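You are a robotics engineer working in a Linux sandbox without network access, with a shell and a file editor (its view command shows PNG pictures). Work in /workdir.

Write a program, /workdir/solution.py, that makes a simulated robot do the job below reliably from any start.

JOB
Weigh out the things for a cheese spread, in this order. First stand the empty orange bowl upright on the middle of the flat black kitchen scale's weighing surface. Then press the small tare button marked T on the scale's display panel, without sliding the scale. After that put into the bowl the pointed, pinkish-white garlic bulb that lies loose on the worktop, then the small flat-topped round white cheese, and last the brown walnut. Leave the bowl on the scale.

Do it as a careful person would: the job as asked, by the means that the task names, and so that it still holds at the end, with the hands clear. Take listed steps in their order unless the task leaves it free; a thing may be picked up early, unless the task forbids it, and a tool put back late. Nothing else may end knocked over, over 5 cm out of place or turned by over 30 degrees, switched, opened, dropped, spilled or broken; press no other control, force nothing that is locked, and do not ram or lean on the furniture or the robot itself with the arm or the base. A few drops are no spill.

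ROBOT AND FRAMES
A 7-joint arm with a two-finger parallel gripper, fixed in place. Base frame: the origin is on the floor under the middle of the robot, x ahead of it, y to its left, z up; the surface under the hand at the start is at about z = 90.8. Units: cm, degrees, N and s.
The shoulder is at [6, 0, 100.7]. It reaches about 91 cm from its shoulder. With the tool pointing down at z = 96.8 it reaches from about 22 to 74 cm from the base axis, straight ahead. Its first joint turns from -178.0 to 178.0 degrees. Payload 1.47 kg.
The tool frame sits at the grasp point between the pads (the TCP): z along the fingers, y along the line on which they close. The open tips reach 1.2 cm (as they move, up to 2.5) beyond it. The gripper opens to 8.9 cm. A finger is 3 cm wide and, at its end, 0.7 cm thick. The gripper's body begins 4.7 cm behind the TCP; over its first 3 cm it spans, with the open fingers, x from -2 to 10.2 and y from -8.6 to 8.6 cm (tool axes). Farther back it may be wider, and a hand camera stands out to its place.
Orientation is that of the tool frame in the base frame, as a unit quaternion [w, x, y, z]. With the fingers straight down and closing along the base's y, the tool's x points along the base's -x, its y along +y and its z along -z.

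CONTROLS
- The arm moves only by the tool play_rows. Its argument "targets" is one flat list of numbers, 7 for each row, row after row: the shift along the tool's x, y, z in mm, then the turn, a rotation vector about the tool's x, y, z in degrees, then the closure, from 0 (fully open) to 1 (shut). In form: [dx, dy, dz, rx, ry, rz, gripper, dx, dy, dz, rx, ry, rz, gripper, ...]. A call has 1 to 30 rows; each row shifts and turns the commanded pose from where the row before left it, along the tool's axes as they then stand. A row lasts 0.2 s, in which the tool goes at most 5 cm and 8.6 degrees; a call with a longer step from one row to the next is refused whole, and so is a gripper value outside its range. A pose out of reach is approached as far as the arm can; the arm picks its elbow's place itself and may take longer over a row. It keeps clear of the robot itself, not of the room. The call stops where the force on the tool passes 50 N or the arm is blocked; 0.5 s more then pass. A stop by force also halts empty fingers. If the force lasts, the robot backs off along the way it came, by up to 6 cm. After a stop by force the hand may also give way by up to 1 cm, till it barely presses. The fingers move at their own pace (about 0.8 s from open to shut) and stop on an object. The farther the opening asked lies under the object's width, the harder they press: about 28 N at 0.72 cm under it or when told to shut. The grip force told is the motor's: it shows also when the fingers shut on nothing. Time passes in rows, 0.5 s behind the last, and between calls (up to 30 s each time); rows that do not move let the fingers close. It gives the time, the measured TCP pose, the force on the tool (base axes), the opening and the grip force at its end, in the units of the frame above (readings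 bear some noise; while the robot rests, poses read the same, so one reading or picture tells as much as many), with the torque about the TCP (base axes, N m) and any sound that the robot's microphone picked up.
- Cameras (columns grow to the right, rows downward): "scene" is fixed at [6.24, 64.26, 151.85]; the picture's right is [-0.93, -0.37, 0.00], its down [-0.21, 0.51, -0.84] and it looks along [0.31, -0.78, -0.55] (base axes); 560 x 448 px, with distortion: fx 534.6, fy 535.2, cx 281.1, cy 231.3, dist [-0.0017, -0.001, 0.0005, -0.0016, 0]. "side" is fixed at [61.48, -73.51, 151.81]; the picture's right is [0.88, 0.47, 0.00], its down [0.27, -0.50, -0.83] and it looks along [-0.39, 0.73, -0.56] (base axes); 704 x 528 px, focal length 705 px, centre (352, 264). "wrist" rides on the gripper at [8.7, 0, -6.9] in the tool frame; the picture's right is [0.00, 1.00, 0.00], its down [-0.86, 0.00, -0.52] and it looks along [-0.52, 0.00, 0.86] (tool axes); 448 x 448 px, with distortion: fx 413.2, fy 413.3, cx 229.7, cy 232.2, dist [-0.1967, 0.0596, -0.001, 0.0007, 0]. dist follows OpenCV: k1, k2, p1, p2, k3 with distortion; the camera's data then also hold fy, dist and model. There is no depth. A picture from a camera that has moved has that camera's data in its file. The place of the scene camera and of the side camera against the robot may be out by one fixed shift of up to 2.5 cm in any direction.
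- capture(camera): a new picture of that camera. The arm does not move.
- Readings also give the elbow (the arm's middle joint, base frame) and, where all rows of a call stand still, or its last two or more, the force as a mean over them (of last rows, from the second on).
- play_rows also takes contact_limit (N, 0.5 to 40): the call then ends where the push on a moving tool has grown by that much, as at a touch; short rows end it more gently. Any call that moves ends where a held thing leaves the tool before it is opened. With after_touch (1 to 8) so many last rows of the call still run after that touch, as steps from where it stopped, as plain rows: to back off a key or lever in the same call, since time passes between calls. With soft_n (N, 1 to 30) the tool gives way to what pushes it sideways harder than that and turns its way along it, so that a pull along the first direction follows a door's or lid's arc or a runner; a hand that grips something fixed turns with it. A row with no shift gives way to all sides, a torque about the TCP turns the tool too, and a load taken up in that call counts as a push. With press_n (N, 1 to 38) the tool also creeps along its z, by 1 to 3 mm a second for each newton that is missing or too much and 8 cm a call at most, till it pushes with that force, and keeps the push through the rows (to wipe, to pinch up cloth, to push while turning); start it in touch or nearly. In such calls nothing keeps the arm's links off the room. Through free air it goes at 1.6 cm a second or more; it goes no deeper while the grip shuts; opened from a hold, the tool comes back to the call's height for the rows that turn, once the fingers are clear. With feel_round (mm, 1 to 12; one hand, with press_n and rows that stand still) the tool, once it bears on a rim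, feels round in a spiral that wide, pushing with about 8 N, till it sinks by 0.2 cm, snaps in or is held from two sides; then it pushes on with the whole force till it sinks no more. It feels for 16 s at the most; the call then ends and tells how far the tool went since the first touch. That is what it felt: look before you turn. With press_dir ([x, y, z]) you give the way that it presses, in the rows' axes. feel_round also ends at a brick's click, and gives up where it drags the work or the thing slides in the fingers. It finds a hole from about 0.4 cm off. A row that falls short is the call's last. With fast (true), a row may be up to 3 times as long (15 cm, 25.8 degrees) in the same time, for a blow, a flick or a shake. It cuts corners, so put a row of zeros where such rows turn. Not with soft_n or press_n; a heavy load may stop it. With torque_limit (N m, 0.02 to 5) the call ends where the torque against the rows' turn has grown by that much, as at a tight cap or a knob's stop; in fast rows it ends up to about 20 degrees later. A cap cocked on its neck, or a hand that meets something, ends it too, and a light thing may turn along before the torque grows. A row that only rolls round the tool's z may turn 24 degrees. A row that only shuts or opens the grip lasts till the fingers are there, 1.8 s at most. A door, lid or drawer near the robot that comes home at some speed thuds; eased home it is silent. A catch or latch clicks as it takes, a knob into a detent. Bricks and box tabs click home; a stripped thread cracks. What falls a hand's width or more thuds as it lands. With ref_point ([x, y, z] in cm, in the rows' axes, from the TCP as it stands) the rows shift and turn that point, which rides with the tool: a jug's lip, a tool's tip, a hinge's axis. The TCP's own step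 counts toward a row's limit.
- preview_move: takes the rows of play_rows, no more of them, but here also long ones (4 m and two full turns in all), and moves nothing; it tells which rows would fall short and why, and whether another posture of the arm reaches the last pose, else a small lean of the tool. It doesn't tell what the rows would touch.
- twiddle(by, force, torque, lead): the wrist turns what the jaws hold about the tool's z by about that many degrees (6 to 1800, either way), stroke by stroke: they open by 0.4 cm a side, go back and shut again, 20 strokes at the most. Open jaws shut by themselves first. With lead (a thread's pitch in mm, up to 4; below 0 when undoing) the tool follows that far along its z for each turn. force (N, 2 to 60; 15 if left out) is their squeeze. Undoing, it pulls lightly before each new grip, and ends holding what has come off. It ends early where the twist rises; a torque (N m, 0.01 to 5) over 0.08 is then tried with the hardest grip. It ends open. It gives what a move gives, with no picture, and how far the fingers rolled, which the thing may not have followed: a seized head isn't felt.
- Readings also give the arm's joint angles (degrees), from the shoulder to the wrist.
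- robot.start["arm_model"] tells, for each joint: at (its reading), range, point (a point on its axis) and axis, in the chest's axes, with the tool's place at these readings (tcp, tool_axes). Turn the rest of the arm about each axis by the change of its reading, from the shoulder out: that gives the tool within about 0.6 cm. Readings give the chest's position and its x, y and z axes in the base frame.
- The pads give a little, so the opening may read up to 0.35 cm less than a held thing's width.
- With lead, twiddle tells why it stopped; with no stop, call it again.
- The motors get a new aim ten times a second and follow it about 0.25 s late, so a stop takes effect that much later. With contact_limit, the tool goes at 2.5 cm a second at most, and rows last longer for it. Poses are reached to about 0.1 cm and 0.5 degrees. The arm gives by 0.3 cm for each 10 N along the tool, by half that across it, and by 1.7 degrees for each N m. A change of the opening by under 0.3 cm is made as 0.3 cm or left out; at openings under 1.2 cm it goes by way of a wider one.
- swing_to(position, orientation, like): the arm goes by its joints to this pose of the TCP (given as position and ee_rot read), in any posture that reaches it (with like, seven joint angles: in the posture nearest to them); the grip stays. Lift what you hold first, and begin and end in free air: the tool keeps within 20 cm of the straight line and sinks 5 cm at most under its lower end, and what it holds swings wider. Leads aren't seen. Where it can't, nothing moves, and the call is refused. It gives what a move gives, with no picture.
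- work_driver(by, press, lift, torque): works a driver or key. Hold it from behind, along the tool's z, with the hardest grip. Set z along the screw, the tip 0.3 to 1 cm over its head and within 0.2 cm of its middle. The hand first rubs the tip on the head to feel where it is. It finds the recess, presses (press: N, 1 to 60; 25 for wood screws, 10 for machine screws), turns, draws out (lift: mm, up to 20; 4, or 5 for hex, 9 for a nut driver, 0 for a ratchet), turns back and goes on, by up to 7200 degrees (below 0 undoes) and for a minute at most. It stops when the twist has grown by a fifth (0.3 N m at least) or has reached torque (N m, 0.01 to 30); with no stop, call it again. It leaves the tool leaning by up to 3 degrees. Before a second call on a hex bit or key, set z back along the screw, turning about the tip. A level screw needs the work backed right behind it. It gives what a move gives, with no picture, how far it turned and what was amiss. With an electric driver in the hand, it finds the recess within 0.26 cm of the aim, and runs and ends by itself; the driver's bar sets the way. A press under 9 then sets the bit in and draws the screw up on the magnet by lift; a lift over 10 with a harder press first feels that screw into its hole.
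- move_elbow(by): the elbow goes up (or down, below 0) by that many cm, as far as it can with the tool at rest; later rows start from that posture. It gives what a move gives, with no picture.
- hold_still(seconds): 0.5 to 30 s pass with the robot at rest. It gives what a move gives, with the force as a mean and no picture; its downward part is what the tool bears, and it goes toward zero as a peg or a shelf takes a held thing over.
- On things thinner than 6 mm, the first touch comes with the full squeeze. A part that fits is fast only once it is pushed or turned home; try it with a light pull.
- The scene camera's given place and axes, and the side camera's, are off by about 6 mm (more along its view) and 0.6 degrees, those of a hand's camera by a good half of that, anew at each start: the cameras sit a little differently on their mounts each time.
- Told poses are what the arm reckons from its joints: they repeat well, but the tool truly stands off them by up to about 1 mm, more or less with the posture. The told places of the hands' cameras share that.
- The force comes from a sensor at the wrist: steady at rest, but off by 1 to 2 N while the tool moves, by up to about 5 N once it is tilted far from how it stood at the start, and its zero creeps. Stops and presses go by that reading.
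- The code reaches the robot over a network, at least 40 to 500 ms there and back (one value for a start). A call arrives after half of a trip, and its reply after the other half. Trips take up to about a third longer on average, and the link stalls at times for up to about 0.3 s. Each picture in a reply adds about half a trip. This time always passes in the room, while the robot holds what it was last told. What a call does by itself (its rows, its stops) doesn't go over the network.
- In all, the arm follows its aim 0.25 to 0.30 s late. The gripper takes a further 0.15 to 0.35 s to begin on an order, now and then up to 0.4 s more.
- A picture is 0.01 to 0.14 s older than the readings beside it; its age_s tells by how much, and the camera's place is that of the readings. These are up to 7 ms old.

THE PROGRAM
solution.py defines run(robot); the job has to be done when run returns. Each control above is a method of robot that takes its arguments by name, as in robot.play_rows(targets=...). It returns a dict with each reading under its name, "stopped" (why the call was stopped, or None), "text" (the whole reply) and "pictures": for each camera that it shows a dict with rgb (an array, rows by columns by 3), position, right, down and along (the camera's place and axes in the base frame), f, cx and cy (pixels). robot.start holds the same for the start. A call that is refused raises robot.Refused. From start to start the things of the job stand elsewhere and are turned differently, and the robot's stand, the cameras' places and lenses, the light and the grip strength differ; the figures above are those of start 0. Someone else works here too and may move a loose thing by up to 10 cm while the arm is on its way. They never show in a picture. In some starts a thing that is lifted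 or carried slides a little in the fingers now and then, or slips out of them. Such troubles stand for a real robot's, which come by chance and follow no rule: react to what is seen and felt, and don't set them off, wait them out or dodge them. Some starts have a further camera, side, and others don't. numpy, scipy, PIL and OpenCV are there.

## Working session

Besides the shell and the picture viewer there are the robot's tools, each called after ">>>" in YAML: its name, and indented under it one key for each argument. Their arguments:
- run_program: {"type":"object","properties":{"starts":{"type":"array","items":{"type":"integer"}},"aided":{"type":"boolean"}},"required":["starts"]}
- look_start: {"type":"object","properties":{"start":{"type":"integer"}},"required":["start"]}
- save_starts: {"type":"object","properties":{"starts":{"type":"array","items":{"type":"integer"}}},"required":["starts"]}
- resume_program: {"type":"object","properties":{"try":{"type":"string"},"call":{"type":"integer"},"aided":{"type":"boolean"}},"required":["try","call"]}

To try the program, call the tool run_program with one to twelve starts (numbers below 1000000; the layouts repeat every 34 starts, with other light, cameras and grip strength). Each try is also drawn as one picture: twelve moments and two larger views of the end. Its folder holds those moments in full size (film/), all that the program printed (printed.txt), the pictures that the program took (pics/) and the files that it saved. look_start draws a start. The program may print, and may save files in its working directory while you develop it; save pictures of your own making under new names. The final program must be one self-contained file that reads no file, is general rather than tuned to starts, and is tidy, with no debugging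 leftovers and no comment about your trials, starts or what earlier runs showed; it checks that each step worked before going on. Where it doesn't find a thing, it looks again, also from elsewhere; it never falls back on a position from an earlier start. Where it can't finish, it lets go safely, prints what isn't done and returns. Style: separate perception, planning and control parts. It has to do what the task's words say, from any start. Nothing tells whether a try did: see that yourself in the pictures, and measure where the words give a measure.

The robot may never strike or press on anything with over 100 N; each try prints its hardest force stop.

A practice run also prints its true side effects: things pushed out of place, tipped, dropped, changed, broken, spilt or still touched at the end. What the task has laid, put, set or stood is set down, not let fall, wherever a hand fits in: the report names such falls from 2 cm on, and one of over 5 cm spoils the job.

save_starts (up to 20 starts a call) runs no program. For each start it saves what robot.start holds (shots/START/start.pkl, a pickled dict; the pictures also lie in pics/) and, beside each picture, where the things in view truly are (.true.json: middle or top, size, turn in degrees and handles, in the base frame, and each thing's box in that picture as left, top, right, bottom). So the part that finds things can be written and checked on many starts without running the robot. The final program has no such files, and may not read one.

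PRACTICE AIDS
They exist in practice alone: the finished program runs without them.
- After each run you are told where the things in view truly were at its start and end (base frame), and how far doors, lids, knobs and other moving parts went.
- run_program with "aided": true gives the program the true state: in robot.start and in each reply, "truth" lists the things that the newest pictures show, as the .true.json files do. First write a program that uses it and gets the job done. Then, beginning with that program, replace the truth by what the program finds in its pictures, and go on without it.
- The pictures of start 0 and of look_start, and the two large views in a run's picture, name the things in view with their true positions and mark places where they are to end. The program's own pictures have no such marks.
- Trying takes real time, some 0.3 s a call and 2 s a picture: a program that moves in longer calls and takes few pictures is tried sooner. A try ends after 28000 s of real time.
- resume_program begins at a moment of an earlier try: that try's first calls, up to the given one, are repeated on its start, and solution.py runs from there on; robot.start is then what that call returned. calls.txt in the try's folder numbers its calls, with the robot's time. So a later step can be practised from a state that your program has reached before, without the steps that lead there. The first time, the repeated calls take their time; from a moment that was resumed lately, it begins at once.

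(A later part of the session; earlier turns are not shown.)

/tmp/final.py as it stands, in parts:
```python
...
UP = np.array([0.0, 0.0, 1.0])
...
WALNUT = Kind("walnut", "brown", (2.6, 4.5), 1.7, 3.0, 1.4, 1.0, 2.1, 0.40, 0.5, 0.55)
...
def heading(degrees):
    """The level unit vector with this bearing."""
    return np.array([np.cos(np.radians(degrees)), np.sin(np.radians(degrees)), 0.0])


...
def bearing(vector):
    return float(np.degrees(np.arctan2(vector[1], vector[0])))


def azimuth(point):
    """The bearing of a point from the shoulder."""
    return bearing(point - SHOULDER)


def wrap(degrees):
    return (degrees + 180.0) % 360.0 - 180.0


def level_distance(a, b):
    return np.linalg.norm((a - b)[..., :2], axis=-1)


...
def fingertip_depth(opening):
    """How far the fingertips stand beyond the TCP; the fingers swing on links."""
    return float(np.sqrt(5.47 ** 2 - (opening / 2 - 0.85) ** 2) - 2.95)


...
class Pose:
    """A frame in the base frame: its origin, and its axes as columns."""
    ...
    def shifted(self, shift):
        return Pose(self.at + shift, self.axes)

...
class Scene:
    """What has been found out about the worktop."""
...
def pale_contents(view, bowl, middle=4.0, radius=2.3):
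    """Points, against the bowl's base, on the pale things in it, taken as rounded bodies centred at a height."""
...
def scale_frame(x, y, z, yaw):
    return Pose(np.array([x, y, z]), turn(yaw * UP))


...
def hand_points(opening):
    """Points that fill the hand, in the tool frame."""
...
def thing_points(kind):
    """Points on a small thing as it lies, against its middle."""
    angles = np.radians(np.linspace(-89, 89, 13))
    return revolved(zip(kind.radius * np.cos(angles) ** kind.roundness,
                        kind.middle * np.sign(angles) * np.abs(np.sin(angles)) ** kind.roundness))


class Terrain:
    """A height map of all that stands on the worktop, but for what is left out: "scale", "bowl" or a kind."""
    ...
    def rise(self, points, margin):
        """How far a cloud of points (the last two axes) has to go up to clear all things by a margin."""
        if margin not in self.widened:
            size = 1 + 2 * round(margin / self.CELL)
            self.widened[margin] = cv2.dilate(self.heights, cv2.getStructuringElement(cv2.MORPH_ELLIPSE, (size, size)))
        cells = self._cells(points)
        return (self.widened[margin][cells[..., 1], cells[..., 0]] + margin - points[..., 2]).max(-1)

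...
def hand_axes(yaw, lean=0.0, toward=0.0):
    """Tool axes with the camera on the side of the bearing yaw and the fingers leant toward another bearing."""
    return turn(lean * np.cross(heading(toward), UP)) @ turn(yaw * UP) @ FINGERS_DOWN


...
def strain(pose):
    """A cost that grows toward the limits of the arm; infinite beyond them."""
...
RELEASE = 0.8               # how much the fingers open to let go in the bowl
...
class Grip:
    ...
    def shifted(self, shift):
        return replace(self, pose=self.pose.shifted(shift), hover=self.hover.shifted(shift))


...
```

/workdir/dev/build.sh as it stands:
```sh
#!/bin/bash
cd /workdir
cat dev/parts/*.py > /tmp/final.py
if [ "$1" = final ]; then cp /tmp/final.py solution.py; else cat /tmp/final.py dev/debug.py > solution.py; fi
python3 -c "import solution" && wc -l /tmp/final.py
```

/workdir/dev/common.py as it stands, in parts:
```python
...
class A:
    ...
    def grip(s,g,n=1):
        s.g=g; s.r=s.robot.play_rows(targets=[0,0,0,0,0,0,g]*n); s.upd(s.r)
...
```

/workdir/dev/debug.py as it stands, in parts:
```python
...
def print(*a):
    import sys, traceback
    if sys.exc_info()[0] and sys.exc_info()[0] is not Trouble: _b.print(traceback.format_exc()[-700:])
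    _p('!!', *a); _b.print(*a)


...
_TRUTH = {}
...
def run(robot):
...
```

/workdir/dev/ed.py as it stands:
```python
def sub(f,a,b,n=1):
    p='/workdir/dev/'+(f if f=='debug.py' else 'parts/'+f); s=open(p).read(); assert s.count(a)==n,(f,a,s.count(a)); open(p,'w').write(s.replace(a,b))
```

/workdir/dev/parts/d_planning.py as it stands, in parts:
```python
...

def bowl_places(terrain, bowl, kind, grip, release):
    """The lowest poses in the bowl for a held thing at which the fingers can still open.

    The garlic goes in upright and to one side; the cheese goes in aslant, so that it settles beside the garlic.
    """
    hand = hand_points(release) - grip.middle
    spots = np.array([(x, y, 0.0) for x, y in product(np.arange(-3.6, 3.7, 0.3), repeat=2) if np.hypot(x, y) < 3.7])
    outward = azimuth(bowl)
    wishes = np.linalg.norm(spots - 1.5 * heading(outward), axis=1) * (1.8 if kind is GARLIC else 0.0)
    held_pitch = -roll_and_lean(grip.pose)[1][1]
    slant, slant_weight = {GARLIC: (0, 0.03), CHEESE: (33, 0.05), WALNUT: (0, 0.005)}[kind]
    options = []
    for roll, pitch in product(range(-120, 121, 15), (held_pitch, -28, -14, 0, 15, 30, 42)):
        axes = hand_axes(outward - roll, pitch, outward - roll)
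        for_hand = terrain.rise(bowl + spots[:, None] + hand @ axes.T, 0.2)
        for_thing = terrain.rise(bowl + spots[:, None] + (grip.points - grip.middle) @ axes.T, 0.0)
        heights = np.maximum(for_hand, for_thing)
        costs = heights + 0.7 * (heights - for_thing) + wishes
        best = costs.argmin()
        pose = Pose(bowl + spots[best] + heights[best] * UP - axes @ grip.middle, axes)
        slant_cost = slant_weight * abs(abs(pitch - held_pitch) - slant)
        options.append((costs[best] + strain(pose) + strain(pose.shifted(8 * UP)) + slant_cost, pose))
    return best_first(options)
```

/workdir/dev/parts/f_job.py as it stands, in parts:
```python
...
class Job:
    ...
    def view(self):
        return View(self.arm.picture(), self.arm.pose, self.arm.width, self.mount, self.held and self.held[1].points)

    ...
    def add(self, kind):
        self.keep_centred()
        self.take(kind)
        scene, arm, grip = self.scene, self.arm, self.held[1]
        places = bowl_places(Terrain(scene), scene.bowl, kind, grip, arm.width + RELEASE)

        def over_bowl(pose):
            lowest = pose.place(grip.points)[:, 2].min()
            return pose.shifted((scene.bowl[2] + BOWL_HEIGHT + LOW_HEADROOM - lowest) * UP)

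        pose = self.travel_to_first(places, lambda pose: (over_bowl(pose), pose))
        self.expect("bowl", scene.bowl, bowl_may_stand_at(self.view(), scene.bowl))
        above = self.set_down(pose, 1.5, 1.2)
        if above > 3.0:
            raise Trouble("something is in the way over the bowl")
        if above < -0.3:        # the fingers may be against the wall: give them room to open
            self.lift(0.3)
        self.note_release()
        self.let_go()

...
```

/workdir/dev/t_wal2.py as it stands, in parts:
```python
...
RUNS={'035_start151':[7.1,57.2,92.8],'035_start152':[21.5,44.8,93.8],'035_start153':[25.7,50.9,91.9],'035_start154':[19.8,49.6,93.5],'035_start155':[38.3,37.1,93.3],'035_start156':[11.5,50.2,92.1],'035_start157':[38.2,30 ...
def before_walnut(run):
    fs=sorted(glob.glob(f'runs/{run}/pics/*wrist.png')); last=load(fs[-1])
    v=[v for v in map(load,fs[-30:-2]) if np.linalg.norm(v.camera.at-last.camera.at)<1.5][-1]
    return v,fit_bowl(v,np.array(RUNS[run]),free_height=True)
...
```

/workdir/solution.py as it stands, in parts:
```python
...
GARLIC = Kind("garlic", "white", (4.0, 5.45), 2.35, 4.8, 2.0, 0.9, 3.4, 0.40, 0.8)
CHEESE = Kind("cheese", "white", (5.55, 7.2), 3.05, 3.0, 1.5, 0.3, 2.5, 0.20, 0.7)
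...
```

>>> run_program:
  starts: [161,162,163,164,165,166,167,168,169,1201,20417,555013]

```text
start 161: the program ran to its end; ended at 286 s after 208 calls; force stops 0; side effects: none; picture: runs/037_start161/film.png
truly, at the start (base frame, cm): cereal bowl middle [23.8, 36.5, 94.5], turned 131.0 degrees; kitchen scale pan top [15.7, 62.7, 92.8], turned -47.0 degrees; kitchen scale tare button middle [11.9, 51.6, 92.9], slid to -0.0 (shut 0.0, open 0.2); garlic middle [37.0, 33.5, 93.3], turned -79.0 degrees; goat cheese middle [44.7, 22.0, 92.5], turned -21.0 degrees; walnut middle [54.1, 26.3, 92.2], turned -20.0 degrees
truly, at the end (base frame, cm): cereal bowl middle [15.4, 62.7, 96.3], turned 162.0 degrees; kitchen scale pan top [15.7, 62.7, 92.8], turned -47.0 degrees; kitchen scale tare button middle [11.9, 51.6, 92.9], slid to -0.0 (shut 0.0, open 0.2); garlic middle [15.8, 64.5, 96.8], turned -43.0 degrees; goat cheese middle [15.4, 61.1, 97.4], turned 16.0 degrees; walnut middle [13.7, 66.4, 97.9], turned 53.0 degrees; kitchen scale middle [14.4, 61.5, 91.9], turned -47.0 degrees; wooden spoon middle [39.0, 79.5, 107.5], turned -137.0 degrees
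truly, parts that move: kitchen scale tare button slides from 0 (shut) to 2 (open) mm: -0 at the start, -0 to 2 on the way, -0 at the end; cooker timer knob turns from 0 (shut) to 300 (open) degrees: 0 at the start, 0 to 0 on the way, 0 at the end; plate warmer knob turns from 0 (shut) to 160 (open) degrees: 0 at the start, 0 to 0 on the way, 0 at the end
Done: the bowl stands on the tared scale with the garlic, the cheese and the walnut in it.

start 162: the program ran to its end; ended at 327 s after 229 calls; force stops 0; side effects: none; picture: runs/037_start162/film.png
truly, at the start (base frame, cm): cereal bowl middle [31.9, 28.9, 95.2], turned -64.0 degrees; kitchen scale pan top [21.8, 46.3, 93.5], turned -40.0 degrees; kitchen scale tare button middle [19.4, 34.8, 93.6], slid to -0.0 (shut 0.0, open 0.2); garlic middle [63.0, 11.3, 94.0], turned -85.0 degrees; goat cheese middle [53.6, 7.9, 93.2], turned 54.0 degrees; walnut middle [49.6, 25.0, 92.9], turned -78.0 degrees; kitchen scale middle [20.7, 45.0, 92.6], turned -40.0 degrees
truly, at the end (base frame, cm): cereal bowl middle [21.7, 46.3, 97.0], turned -34.0 degrees; kitchen scale pan top [21.8, 46.3, 93.5], turned -40.0 degrees; kitchen scale tare button middle [19.4, 34.8, 93.6], slid to -0.0 (shut 0.0, open 0.2); garlic middle [22.2, 47.7, 97.3], turned -59.0 degrees; goat cheese middle [20.8, 44.6, 98.2], turned 44.0 degrees; walnut middle [23.6, 50.0, 98.9], turned -108.0 degrees; kitchen scale middle [20.7, 45.0, 92.6], turned -40.0 degrees; garlic jar lid middle [42.0, 65.0, 107.3], turned -130.0 degrees; garlic jar middle [42.0, 65.0, 98.7], turned -130.0 degrees; garlic middle [39.2, 67.0, 94.3], turned 77.0 degrees
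truly, parts that move: kitchen scale tare button slides from 0 (shut) to 2 (open) mm: -0 at the start, -0 to 2 on the way, -0 at the end
Trying to put the cheese into the bowl: the cheese does not seem to be where it was.
Done: the bowl stands on the tared scale with the garlic, the cheese and the walnut in it.

start 163: the program ran to its end; ended at 450 s after 261 calls; force stops 0; side effects: none; picture: runs/037_start163/film.png
truly, at the start (base frame, cm): cereal bowl middle [17.3, 37.0, 95.0], turned -29.0 degrees; kitchen scale pan top [5.6, 54.5, 93.3], turned -42.0 degrees; kitchen scale tare button middle [2.8, 43.1, 93.4], slid to -0.0 (shut 0.0, open 0.2); garlic middle [37.5, 17.3, 93.8], turned -38.0 degrees; goat cheese middle [55.7, 8.5, 93.0], turned 180.0 degrees; walnut middle [23.6, 45.8, 92.7], turned 102.0 degrees; herb tin middle [48.4, 30.2, 93.8], turned -132.0 degrees; garlic jar lid middle [47.8, 53.0, 107.1], turned -132.0 degrees; garlic jar middle [47.8, 53.0, 98.5], turned -132.0 degrees
truly, at the end (base frame, cm): cereal bowl middle [5.7, 54.4, 96.8], turned -14.0 degrees; kitchen scale pan top [5.6, 54.5, 93.3], turned -42.0 degrees; kitchen scale tare button middle [2.8, 43.1, 93.4], slid to -0.0 (shut 0.0, open 0.2); garlic middle [5.7, 56.3, 97.2], turned -37.0 degrees; goat cheese middle [5.3, 52.9, 97.8], turned -148.0 degrees; walnut middle [8.1, 57.9, 98.8], turned 69.0 degrees; kitchen scale middle [4.4, 53.2, 92.4], turned -42.0 degrees; wooden spoon middle [28.7, 72.0, 107.9], turned -133.0 degrees; short spatula middle [35.6, 73.5, 105.1], turned -132.0 degrees
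truly, parts that move: kitchen scale tare button slides from 0 (shut) to 2 (open) mm: -0 at the start, -0 to 2 on the way, -0 at the end
Trying to put the cheese into the bowl: a move did not reach its end (stopped in row 6: the held thing left the tool; the commanded pose is now the measured one).
Trying to put the walnut into the bowl: the walnut does not seem to be where it was.
Done: the bowl stands on the tared scale with the garlic, the cheese and the walnut in it.

start 164: the program ran to its end; ended at 302 s after 210 calls; force stops 0; side effects: none; picture: runs/037_start164/film.png
truly, at the start (base frame, cm): cereal bowl middle [54.5, 13.0, 94.9], turned -175.0 degrees; kitchen scale pan top [53.9, 35.3, 93.2], turned -93.0 degrees; kitchen scale tare button middle [43.2, 30.4, 93.3], slid to -0.0 (shut 0.0, open 0.2); garlic middle [49.2, -3.7, 93.7], turned -83.0 degrees; goat cheese middle [36.2, -22.8, 92.9], turned -169.0 degrees; walnut middle [57.7, -22.8, 92.6], turned -91.0 degrees; herb tin middle [61.9, -13.2, 93.7], turned 177.0 degrees; garlic jar lid middle [79.0, -3.9, 107.0], turned 177.0 degrees
truly, at the end (base frame, cm): cereal bowl middle [53.9, 35.5, 96.7], turned -144.0 degrees; kitchen scale pan top [53.9, 35.3, 93.2], turned -93.0 degrees; kitchen scale tare button middle [43.2, 30.4, 93.3], slid to -0.0 (shut 0.0, open 0.2); garlic middle [55.2, 36.5, 97.1], turned -95.0 degrees; goat cheese middle [52.4, 34.4, 97.9], turned -78.0 degrees; walnut middle [57.3, 33.9, 97.9], turned 21.0 degrees; kitchen scale middle [52.1, 35.4, 92.3], turned -93.0 degrees; wooden spoon middle [81.7, 23.0, 107.8], turned 176.0 degrees; cooker timer knob middle [36.9, 54.2, 85.0], turned to 0.0 degrees (shut 0.0, open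 300.0)
truly, parts that move: kitchen scale tare button slides from 0 (shut) to 2 (open) mm: -0 at the start, -0 to 2 on the way, -0 at the end; cooker timer knob turns from 0 (shut) to 300 (open) degrees: 0 at the start, 0 to 0 on the way, 0 at the end; plate warmer knob turns from 0 (shut) to 160 (open) degrees: 0 at the start, 0 to 0 on the way, 0 at the end
Done: the bowl stands on the tared scale with the garlic, the cheese and the walnut in it.

start 165: the program ran to its end; ended at 320 s after 210 calls; force stops 0; side effects: none; picture: runs/037_start165/film.png
truly, at the start (base frame, cm): cereal bowl middle [42.4, 36.9, 94.2], turned -109.0 degrees; kitchen scale pan top [22.3, 43.8, 92.5], turned -43.0 degrees; kitchen scale tare button middle [19.3, 32.4, 92.6], slid to -0.0 (shut 0.0, open 0.2); garlic middle [47.8, 9.4, 93.0], turned -69.0 degrees; goat cheese middle [62.3, 3.0, 92.2], turned -60.0 degrees; walnut middle [71.3, 11.8, 91.9], turned -124.0 degrees; herb tin middle [64.8, 19.2, 93.0], turned -133.0 degrees
truly, at the end (base frame, cm): cereal bowl middle [22.4, 43.7, 96.0], turned -79.0 degrees; kitchen scale pan top [22.3, 43.8, 92.5], turned -43.0 degrees; kitchen scale tare button middle [19.3, 32.4, 92.6], slid to -0.0 (shut 0.0, open 0.2); garlic middle [22.9, 45.1, 96.3], turned -48.0 degrees; goat cheese middle [21.5, 42.0, 97.2], turned -7.0 degrees; walnut middle [24.4, 47.1, 98.6], turned -99.0 degrees; kitchen scale middle [21.0, 42.4, 91.6], turned -43.0 degrees; garlic jar lid middle [48.3, 56.8, 106.3], turned -133.0 degrees; garlic jar middle [48.3, 56.8, 97.7], turned -133.0 degrees; wooden spoon middle [29.2, 76.0, 107.1], turned -133.0 degrees; garlic middle [45.5, 59.0, 93.3], turned 74.0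 degrees
truly, parts that move: kitchen scale tare button slides from 0 (shut) to 2 (open) mm: -0 at the start, -0 to 2 on the way, -0 at the end; air fryer drawer slides from 0 (shut) to 210 (open) mm: 0 at the start, 0 to 0 on the way, 0 at the end
Done: the bowl stands on the tared scale with the garlic, the cheese and the walnut in it.

start 166: the program ran to its end; ended at 349 s after 207 calls; force stops 0; side effects: none; picture: runs/037_start166/film.png
truly, at the start (base frame, cm): cereal bowl middle [28.1, 39.9, 95.3], turned -42.0 degrees; kitchen scale pan top [7.0, 47.0, 93.6], turned -38.0 degrees; kitchen scale tare button middle [4.8, 35.5, 93.7], slid to -0.0 (shut 0.0, open 0.2); garlic middle [36.7, 17.4, 94.1], turned -126.0 degrees; goat cheese middle [51.1, 8.3, 93.3], turned 113.0 degrees; walnut middle [44.3, 32.3, 93.0], turned -59.0 degrees; kitchen scale middle [5.8, 45.6, 92.7], turned -38.0 degrees
truly, at the end (base frame, cm): cereal bowl middle [6.9, 46.9, 97.1], turned -10.0 degrees; kitchen scale pan top [7.0, 47.0, 93.6], turned -38.0 degrees; kitchen scale tare button middle [4.8, 35.5, 93.7], slid to -0.0 (shut 0.0, open 0.2); garlic middle [6.7, 48.4, 97.4], turned -60.0 degrees; goat cheese middle [7.1, 44.9, 98.4], turned -174.0 degrees; walnut middle [7.9, 50.8, 99.1], turned 86.0 degrees; kitchen scale middle [5.8, 45.6, 92.7], turned -38.0 degrees
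truly, parts that move: kitchen scale tare button slides from 0 (shut) to 2 (open) mm: -0 at the start, -0 to 2 on the way, -0 at the end; cooker timer knob turns from 0 (shut) to 300 (open) degrees: 0 at the start, 0 to 0 on the way, 0 at the end; plate warmer knob turns from 0 (shut) to 160 (open) degrees: 0 at the start, 0 to 0 on the way, 0 at the end
Done: the bowl stands on the tared scale with the garlic, the cheese and the walnut in it.

start 167: the program ran to its end; ended at 336 s after 212 calls; force stops 0; side effects: none; picture: runs/037_start167/film.png
truly, at the start (base frame, cm): cereal bowl middle [42.4, 22.4, 93.9], turned 18.0 degrees; kitchen scale pan top [33.0, 46.7, 92.2], turned -43.0 degrees; kitchen scale tare button middle [29.9, 35.3, 92.3], slid to -0.0 (shut 0.0, open 0.2); garlic middle [75.0, 1.8, 92.7], turned 157.0 degrees; goat cheese middle [81.5, 9.9, 91.9], turned -8.0 degrees; walnut middle [59.2, 24.8, 91.5], turned 92.0 degrees; kitchen scale middle [31.7, 45.4, 91.3], turned -43.0 degrees
truly, at the end (base frame, cm): cereal bowl middle [32.8, 46.7, 95.7], turned 33.0 degrees; kitchen scale pan top [33.0, 46.7, 92.2], turned -43.0 degrees; kitchen scale tare button middle [29.9, 35.3, 92.3], slid to -0.0 (shut 0.0, open 0.2); garlic middle [33.5, 48.1, 96.1], turned -161.0 degrees; goat cheese middle [31.0, 44.0, 97.0], turned 4.0 degrees; walnut middle [35.1, 50.2, 97.9], turned 61.0 degrees; kitchen scale middle [31.7, 45.4, 91.3], turned -43.0 degrees; garlic jar lid middle [56.4, 62.0, 106.0], turned -133.0 degrees; garlic jar middle [56.4, 62.0, 97.4], turned -133.0 degrees; garlic middle [53.7, 64.2, 93.0], turned 74.0 degrees
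truly, parts that move: kitchen scale tare button slides from 0 (shut) to 2 (open) mm: -0 at the start, -0 to 2 on the way, -0 at the end; air fryer timer dial turns from 0 (shut) to 270 (open) degrees: 0 at the start, 0 to 0 on the way, 0 at the end; air fryer drawer slides from 0 (shut) to 210 (open) mm: 0 at the start, 0 to 0 on the way, 0 at the end; air fryer heat dial turns from 0 (shut) to 240 (open) degrees: 0 at the start, 0 to 0 on the way, 0 at the end
Done: the bowl stands on the tared scale with the garlic, the cheese and the walnut in it.

start 168: the program ran to its end; ended at 346 s after 212 calls; force stops 0; side effects: none; picture: runs/037_start168/film.png
truly, at the start (base frame, cm): cereal bowl middle [63.1, -9.6, 95.1], turned -14.0 degrees; kitchen scale pan top [61.2, 12.8, 93.4], turned -96.0 degrees; kitchen scale tare button middle [50.2, 8.5, 93.5], slid to -0.0 (shut 0.0, open 0.2); garlic middle [48.7, -21.1, 93.9], turned 140.0 degrees; goat cheese middle [54.7, -36.3, 93.1], turned 100.0 degrees; walnut middle [58.1, -24.7, 92.7], turned 116.0 degrees
truly, at the end (base frame, cm): cereal bowl middle [61.2, 13.0, 96.9], turned 0.0 degrees; kitchen scale pan top [61.2, 12.8, 93.4], turned -96.0 degrees; kitchen scale tare button middle [50.2, 8.5, 93.5], slid to -0.0 (shut 0.0, open 0.2); garlic middle [63.1, 13.1, 97.3], turned -133.0 degrees; goat cheese middle [59.5, 13.0, 97.9], turned 130.0 degrees; walnut middle [62.6, 9.4, 98.9], turned -67.0 degrees; kitchen scale middle [59.4, 13.0, 92.5], turned -96.0 degrees; wooden spoon middle [89.6, 10.6, 108.0], turned 173.0 degrees
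truly, parts that move: kitchen scale tare button slides from 0 (shut) to 2 (open) mm: -0 at the start, -0 to 2 on the way, -0 at the end; cooker timer knob turns from 0 (shut) to 300 (open) degrees: 0 at the start, 0 to 0 on the way, 0 at the end; plate warmer knob turns from 0 (shut) to 160 (open) degrees: 0 at the start, 0 to 0 on the way, 0 at the end; tall oven knob turns from 0 (shut) to 220 (open) degrees: 0 at the start, 0 to 0 on the way, 0 at the end
Done: the bowl stands on the tared scale with the garlic, the cheese and the walnut in it.

start 169: the program ran to its end; ended at 353 s after 211 calls; force stops 0; side effects: none; picture: runs/037_start169/film.png
truly, at the start (base frame, cm): cereal bowl middle [41.9, 51.7, 93.9], turned -67.0 degrees; kitchen scale pan top [18.1, 63.3, 92.2], turned -43.0 degrees; kitchen scale tare button middle [15.0, 52.0, 92.4], slid to -0.0 (shut 0.0, open 0.2); garlic middle [54.9, 15.4, 92.8], turned -142.0 degrees; goat cheese middle [56.4, 28.2, 91.9], turned -75.0 degrees; walnut middle [52.4, 35.3, 91.6], turned -125.0 degrees
truly, at the end (base frame, cm): cereal bowl middle [18.0, 63.2, 95.7], turned -39.0 degrees; kitchen scale pan top [18.1, 63.3, 92.2], turned -43.0 degrees; kitchen scale tare button middle [15.0, 52.0, 92.4], slid to -0.0 (shut 0.0, open 0.2); garlic middle [18.6, 64.9, 96.1], turned -79.0 degrees; goat cheese middle [17.3, 61.8, 96.8], turned -76.0 degrees; walnut middle [20.3, 66.8, 98.8], turned -116.0 degrees; kitchen scale middle [16.9, 62.0, 91.3], turned -43.0 degrees; garlic jar lid middle [46.3, 74.2, 106.0], turned -133.0 degrees; wooden spoon middle [27.4, 93.6, 106.9], turned -134.0 degrees; garlic jar middle [46.3, 74.2, 97.4], turned -133.0 degrees;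 garlic middle [43.6, 76.4, 93.0], turned 74.0 degrees
truly, parts that move: kitchen scale tare button slides from 0 (shut) to 2 (open) mm: -0 at the start, -0 to 2 on the way, -0 at the end
Done: the bowl stands on the tared scale with the garlic, the cheese and the walnut in it.

start 1201: the program ran to its end; ended at 295 s after 210 calls; force stops 0; side effects: none; picture: runs/037_start1201/film.png
truly, at the start (base frame, cm): cereal bowl middle [44.9, 29.4, 94.2], turned 8.0 degrees; kitchen scale pan top [26.5, 43.9, 92.5], turned -46.0 degrees; kitchen scale tare button middle [22.9, 32.7, 92.6], slid to -0.0 (shut 0.0, open 0.2); garlic middle [33.1, 20.6, 93.0], turned 120.0 degrees; goat cheese middle [37.9, 13.4, 92.2], turned -27.0 degrees; walnut middle [70.2, 8.1, 91.9], turned -46.0 degrees; kitchen scale middle [25.3, 42.7, 91.6], turned -46.0 degrees
truly, at the end (base frame, cm): cereal bowl middle [26.3, 44.0, 96.0], turned 37.0 degrees; kitchen scale pan top [26.5, 43.9, 92.5], turned -46.0 degrees; kitchen scale tare button middle [22.9, 32.7, 92.6], slid to -0.0 (shut 0.0, open 0.2); garlic middle [27.3, 45.0, 96.4], turned 69.0 degrees; goat cheese middle [25.6, 42.2, 97.3], turned -4.0 degrees; walnut middle [27.2, 47.8, 98.3], turned 82.0 degrees; kitchen scale middle [25.3, 42.7, 91.6], turned -46.0 degrees; garlic jar lid middle [53.3, 55.5, 106.3], turned -136.0 degrees; garlic jar middle [53.3, 55.5, 97.7], turned -136.0 degrees; wooden spoon middle [35.3, 75.6, 107.2], turned -136.0 degrees; garlic middle [50.7, 57.8, 93.3], turned 71.0 degrees
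truly, parts that move: kitchen scale tare button slides from 0 (shut) to 2 (open) mm: -0 at the start, -0 to 2 on the way, -0 at the end
Done: the bowl stands on the tared scale with the garlic, the cheese and the walnut in it.

start 20417: the program ran to its end; ended at 314 s after 211 calls; force stops 0; side effects: none; picture: runs/037_start20417/film.png
truly, at the start (base frame, cm): cereal bowl middle [40.3, 32.9, 93.6], turned -132.0 degrees; kitchen scale pan top [26.0, 50.7, 91.9], turned -48.0 degrees; kitchen scale tare button middle [22.0, 39.7, 92.0], slid to -0.0 (shut 0.0, open 0.2); garlic middle [58.1, -1.9, 92.4], turned 172.0 degrees; goat cheese middle [56.7, 13.8, 91.6], turned 154.0 degrees; walnut middle [72.7, 12.4, 91.3], turned 15.0 degrees
truly, at the end (base frame, cm): cereal bowl middle [26.0, 50.7, 95.4], turned -103.0 degrees; kitchen scale pan top [26.0, 50.7, 91.9], turned -48.0 degrees; kitchen scale tare button middle [22.0, 39.7, 92.0], slid to -0.0 (shut 0.0, open 0.2); garlic middle [26.6, 52.3, 95.7], turned -76.0 degrees; goat cheese middle [25.5, 48.8, 96.7], turned -169.0 degrees; walnut middle [30.0, 51.1, 96.6], turned 53.0 degrees; kitchen scale middle [24.7, 49.5, 91.0], turned -48.0 degrees; wooden spoon middle [41.0, 76.6, 106.5], turned -139.0 degrees; garlic jar lid middle [58.1, 55.7, 105.7], turned -138.0 degrees; garlic jar middle [58.1, 55.7, 97.1], turned -138.0 degrees; garlic middle [55.6, 58.1, 92.7], turned 68.0 degrees
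truly, parts that move: kitchen scale tare button slides from 0 (shut) to 2 (open) mm: -0 at the start, -0 to 2 on the way, -0 at the end; air fryer timer dial turns from 0 (shut) to 270 (open) degrees: 0 at the start, 0 to 0 on the way, 0 at the end
Done: the bowl stands on the tared scale with the garlic, the cheese and the walnut in it.

start 555013: the program ran to its end; ended at 333 s after 227 calls; force stops 0; side effects: none; picture: runs/037_start555013/film.png
truly, at the start (base frame, cm): cereal bowl middle [42.4, 22.4, 93.9], turned 18.0 degrees; kitchen scale pan top [33.0, 46.7, 92.2], turned -43.0 degrees; kitchen scale tare button middle [29.9, 35.3, 92.3], slid to -0.0 (shut 0.0, open 0.2); garlic middle [75.0, 1.8, 92.7], turned 157.0 degrees; goat cheese middle [81.5, 9.9, 91.9], turned -8.0 degrees; walnut middle [59.2, 24.8, 91.5], turned 92.0 degrees; kitchen scale middle [31.7, 45.4, 91.3], turned -43.0 degrees
truly, at the end (base frame, cm): cereal bowl middle [32.9, 46.6, 95.7], turned 46.0 degrees; kitchen scale pan top [33.0, 46.7, 92.2], turned -43.0 degrees; kitchen scale tare button middle [29.9, 35.3, 92.3], slid to -0.0 (shut 0.0, open 0.2); garlic middle [33.5, 48.1, 96.0], turned -149.0 degrees; goat cheese middle [31.8, 43.7, 96.7], turned 39.0 degrees; walnut middle [36.2, 49.3, 97.5], turned 68.0 degrees; kitchen scale middle [31.7, 45.4, 91.3], turned -43.0 degrees; garlic jar lid middle [56.4, 62.0, 106.0], turned -133.0 degrees; garlic jar middle [56.4, 62.0, 97.4], turned -133.0 degrees; garlic middle [53.7, 64.2, 93.0], turned 74.0 degrees
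truly, parts that move: kitchen scale tare button slides from 0 (shut) to 2 (open) mm: -0 at the start, -0 to 2 on the way, -0 at the end; air fryer timer dial turns from 0 (shut) to 270 (open) degrees: 0 at the start, 0 to 0 on the way, 0 at the end; air fryer drawer slides from 0 (shut) to 210 (open) mm: 0 at the start, 0 to 0 on the way, 0 at the end
Trying to stand the bowl on the middle of the scale: the bowl does not seem to be where it was.
Done: the bowl stands on the tared scale with the garlic, the cheese and the walnut in it.
```

View /workdir/runs/037_start169/film.png

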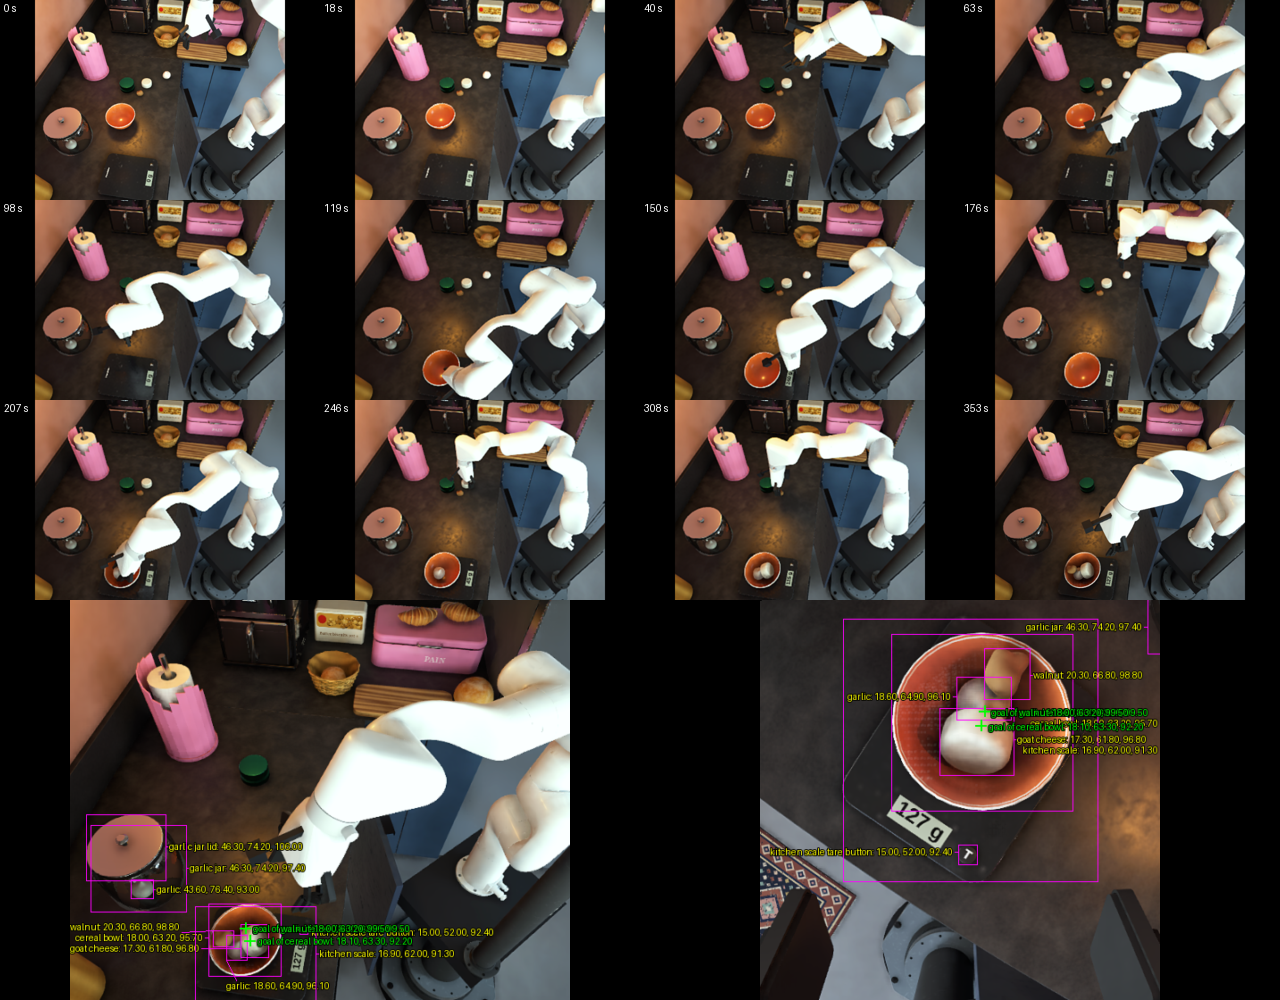

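```bash
cd /workdir && cat > dev/t_wal.py <<'EOF'
import sys; sys.path.insert(0,'dev')
from t_wal2 import *
from multiprocessing import Pool
RUNS.update({'037_start169':[18.0,63.2,92.2],'037_start165':[22.4,43.7,92.5],'037_start167':[32.8,46.7,92.2],'037_start161':[15.4,62.7,92.8]})
def one(run):
    v,foot=before_walnut(run)
    sc=Scene(foot[2]-1.8,scale_frame(*foot,0),foot,pale_contents(v,foot))
    out=azimuth(foot)
    sc.contents[level_distance(sc.contents,-2.5*heading(out))<4,2]+=1.6
    terrain=Terrain(sc); kind=WALNUT; width=2.9; txt=run[-3:]
    middle=np.array([0.55,0,fingertip_depth(width)-0.9]); pts=thing_points(kind)
    hand=hand_points(width+RELEASE)-middle; hand=hand[hand[:,2]>-12]
    spots=np.array([(x,y,0.0) for x,y in product(np.arange(-4.2,4.3,0.3),repeat=2) if np.hypot(x,y)<4.25])
    room=np.minimum(cKDTree(sc.contents[:,:2]).query(spots[:,:2])[0],1.7)
    ang=np.array([wrap(bearing(s)-out) for s in spots]); best={}
    for roll,pitch in product(range(-120,121,15),(0,-28,-14,15,30,42)):
        axes=hand_axes(out-roll,pitch,out-roll)
        fh=terrain.rise(foot+spots[:,None]+hand@axes.T,0.2); ft=terrain.rise(foot+spots[:,None]+pts@axes.T,0.0); h=np.maximum(fh,ft)
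        for k in (1.0,2.0):
            c=h+0.7*(h-ft)-k*room; b=c.argmin()
            pose=Pose(foot+spots[b]+h[b]*UP-axes@middle,axes); s=strain(pose)+strain(pose.shifted(8*UP))+0.005*abs(pitch)
            if c[b]+s<best.get(k,(99,))[0]: best[k]=(c[b]+s,fh[b],ft[b],roll,pitch,np.hypot(*spots[b][:2]),ang[b],room[b])
    return txt+' '+' | '.join('c%.1f hand%.1f thing%.1f roll%4d p%3d r%.1f a%4d room%.1f'%best[s] for s in sorted(best))
print('\n'.join(Pool(4).map(one,list(RUNS))))
print(cKDTree(np.zeros((0,2))).query(np.zeros((2,2)))[0])
EOF
python3 dev/t_wal.py; sed -n 60,140p dev/debug.py
```

```text
151 c6.7 hand7.6 thing7.4 roll  60 p 30 r4.1 a -71 room1.4 | c5.3 hand7.5 thing6.8 roll  60 p 30 r4.2 a -67 room1.6
152 c6.3 hand6.8 thing6.8 roll   0 p  0 r4.1 a   2 room0.4 | c4.8 hand7.3 thing6.7 roll  45 p 15 r3.6 a -61 room1.7
153 c6.6 hand7.3 thing7.0 roll -90 p-28 r4.0 a -95 room1.6 | c5.0 hand7.1 thing6.5 roll  90 p-28 r4.2 a -90 room1.7
154 c6.6 hand7.3 thing7.3 roll -90 p-28 r4.1 a -92 room1.4 | c5.2 hand7.3 thing7.3 roll -90 p-28 r4.1 a -92 room1.4
155 c5.9 hand6.5 thing5.7 roll  60 p-14 r4.0 a -62 room1.7 | c4.2 hand6.5 thing5.7 roll  60 p-14 r4.0 a -62 room1.7
156 c6.3 hand7.3 thing6.6 roll  45 p  0 r3.8 a -55 room1.7 | c4.6 hand7.3 thing6.6 roll  45 p  0 r3.8 a -55 room1.7
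157 c6.1 hand6.6 thing6.5 roll -15 p-14 r4.2 a  16 room0.8 | c4.7 hand7.0 thing6.3 roll  75 p-28 r4.2 a -73 room1.7
158 c6.2 hand6.8 thing6.8 roll -60 p-28 r4.1 a  66 room1.1 | c5.1 hand7.1 thing6.8 roll  45 p-28 r3.9 a -55 room1.4
159 c6.9 hand7.2 thing5.9 roll  60 p 42 r4.2 a -61 room1.7 | c5.2 hand7.2 thing5.9 roll  60 p 42 r4.2 a -61 room1.7
160 c6.2 hand7.1 thing7.1 roll -90 p-28 r3.6 a -90 room1.6 | c4.5 hand7.0 thing6.7 roll -90 p-28 r3.8 a -94 room1.7
139 c7.8 hand7.4 thing7.3 roll   0 p 30 r4.0 a  -1 room0.0 | c6.7 hand8.0 thing7.0 roll  60 p 42 r4.0 a -65 room1.5
148 c6.1 hand6.9 thing6.5 roll  45 p  0 r3.7 a -59 room1.7 | c4.4 hand6.9 thing6.5 roll  45 p  0 r3.7 a -59 room1.7
169 c7.1 hand7.2 thing5.8 roll  60 p 42 r4.2 a -58 room1.6 | c5.5 hand7.2 thing5.8 roll  60 p 42 r4.2 a -58 room1.6
165 c5.8 hand6.7 thing6.7 roll  45 p-14 r3.7 a -55 room1.4 | c4.1 hand6.8 thing6.4 roll  60 p-14 r4.2 a -61 room1.7
167 c5.4 hand6.2 thing6.7 roll  60 p 15 r3.6 a -65 room1.7 | c3.7 hand6.2 thing6.7 roll  60 p 15 r3.6 a -65 room1.7
161 c7.1 hand7.6 thing7.4 roll  60 p 30 r4.2 a -73 room1.4 | c5.5 hand7.5 thing6.8 roll -60 p 30 r4.0 a  71 room1.6
[inf inf]
    if isinstance(v, Grip): return 'Grip(%s w %.2f)' % (_fmt(v.pose), v.width)
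    if isinstance(v, Kind): return v.name
    if isinstance(v, (View, Blob, Job, Scene, Terrain)): return type(v).__name__
    if isinstance(v, (tuple, list)): return '(' + ', '.join(_fmt(x) for x in v[:3]) + ')'
    if isinstance(v, np.ndarray) and v.size > 12: return 'array%s' % (v.shape,)
    if isinstance(v, float): return '%.2f' % v
    return '' if callable(v) else str(v)


def _trace(owner, name, enter=False):
    f = owner[name] if isinstance(owner, dict) else getattr(owner, name)
    def g(*a, **k):
        if enter: _p('>>', name, *[_fmt(x) for x in a[1:]])
        r = f(*a, **k)
        if not enter or r is not None: _p('   =', name, _fmt(r))
        return r
    if isinstance(owner, dict): owner[name] = g
    else: setattr(owner, name, g)


for _n in 'survey sweep stand_bowl press_tare add take let_go recover locate look_at_scale is_centred is_tared is_in_bowl'.split(): _trace(Job, _n, True)
for _n in 'travel_to_first set_down sees_mark see_bowl'.split(): _trace(Job, _n)
for _n in 'still_lies_at bowl_may_stand_at changed_area calibrate triangulate'.split(): _trace(globals(), _n)
_view = Job.view
_follow = Arm.follow


def _logged_follow(self, path, step):
    over = max(p.at[2] for p in path) - max(self.pose.at[2], path[-1].at[2])
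    if over > 5: _p('   HIGH route %.0f' % over)
    return _follow(self, path, step)


Arm.follow = _logged_follow


def _logged_view(self):
    picture = self.arm.picture()
    _LOG.append(dict(picture=picture, reading={k: v for k, v in self.arm.reading.items() if k != 'pictures'}, mount=self.mount, held=self.held and self.held[1].points, truth=dict(_TRUTH), worktop=self.scene.worktop))
    if self.surveys and len(_LOG) > 21:
        _TRUTH['go'] = self.presses
        _p('      pic', len(_LOG) - 1, *['%s %s/%s' % (n[:6], _TRUTH[n]['centre'], _TRUTH[n].get('tilt')) for n in ('cereal bowl', 'garlic', 'goat cheese', 'walnut') if n in _TRUTH])
    return View(picture, self.arm.pose, self.arm.width, self.mount, self.held and self.held[1].points)


Job.view = _logged_view


def run(robot):
    job = Job(_Spy(robot))
    try:
        job.run()
    finally:
        s = job.scene
        print('END t', job.arm.reading['t'], 'worktop %.2f' % s.worktop, 'scale', s.scale and s.scale.at, 'bowl', s.bowl, 'cpu %.0f' % _time.process_time())
        open('trace.txt', 'w').write('\n'.join(_F) + '\n')
        _pickle.dump(dict(log=_LOG, standing=s.standing), open('log.pkl', 'wb'))
```

```bash
cd /workdir && python3 - <<'EOF'
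import sys; sys.path.insert(0,'dev')
from ed import sub
sub('d_planning.py', '''def bowl_places(terrain, bowl, kind, grip, release):
    """The lowest poses in the bowl for a held thing at which the fingers can still open.

    The garlic goes in upright and to one side; the cheese goes in aslant, so that it settles beside the garlic.
    """
    hand = hand_points(release) - grip.middle
    spots = np.array([(x, y, 0.0) for x, y in product(np.arange(-3.6, 3.7, 0.3), repeat=2) if np.hypot(x, y) < 3.7])
    outward = azimuth(bowl)
    wishes = np.linalg.norm(spots - 1.5 * heading(outward), axis=1) * (1.8 if kind is GARLIC else 0.0)
''', '''def bowl_spots(scene, kind):
    """Spots for a thing, against the bowl's base, and a cost for each."""
    spots = np.array([(x, y, 0.0) for x, y in product(np.arange(-4.2, 4.3, 0.3), repeat=2)])
    spots = spots[level_distance(spots, 0.0) < (4.1 if kind is WALNUT else 3.7)]
    aside = level_distance(spots, 1.5 * heading(azimuth(scene.bowl)))
    room = np.minimum(cKDTree(scene.contents[:, :2]).query(spots[:, :2])[0], kind.radius)
    return spots, {GARLIC: 1.8 * aside, CHEESE: 0.0, WALNUT: -2.0 * room}[kind]


def bowl_places(scene, kind, grip, release):
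    """The lowest poses in the bowl for a held thing at which the fingers can still open.

    The garlic goes in upright and to one side; the cheese goes in aslant, so that it settles beside the garlic;
    the walnut goes into the gap that they leave.
    """
    terrain, bowl, outward = Terrain(scene), scene.bowl, azimuth(scene.bowl)
    hand = hand_points(release) - grip.middle
    spots, wishes = bowl_spots(scene, kind)
''')
sub('f_job.py', "bowl_places(Terrain(scene), scene.bowl, kind, grip,", "bowl_places(scene, kind, grip,")
EOF
dev/build.sh && cat >> solution.py <<'EOF'


_nr = Job.note_release
_iib = Job.is_in_bowl
def _rel():
    b = np.array(_TRUTH['cereal bowl']['centre']) - 3.5 * UP; w = np.array(_TRUTH['walnut']['centre']) - b
    return 'r %.1f a %.0f h %.1f bowl %s' % (np.hypot(*w[:2]), wrap(bearing(w) - azimuth(b)), w[2], b[:2])
def nr(self):
    if self.held[0] is WALNUT:
        before = _TRUTH['cereal bowl']['centre'][:2]; self.view(); print('RELEASE', _rel(), 'was', before, [l for l in _F if 'set_down' in l][-1])
    _nr(self)
def iib(self, kind):
    r = _iib(self, kind)
    if kind is WALNUT: print('REST   ', _rel())
    return r
Job.note_release, Job.is_in_bowl = nr, iib
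EOF
cp solution.py dev/wal_test.py
```

```text
1555 /tmp/final.py
```

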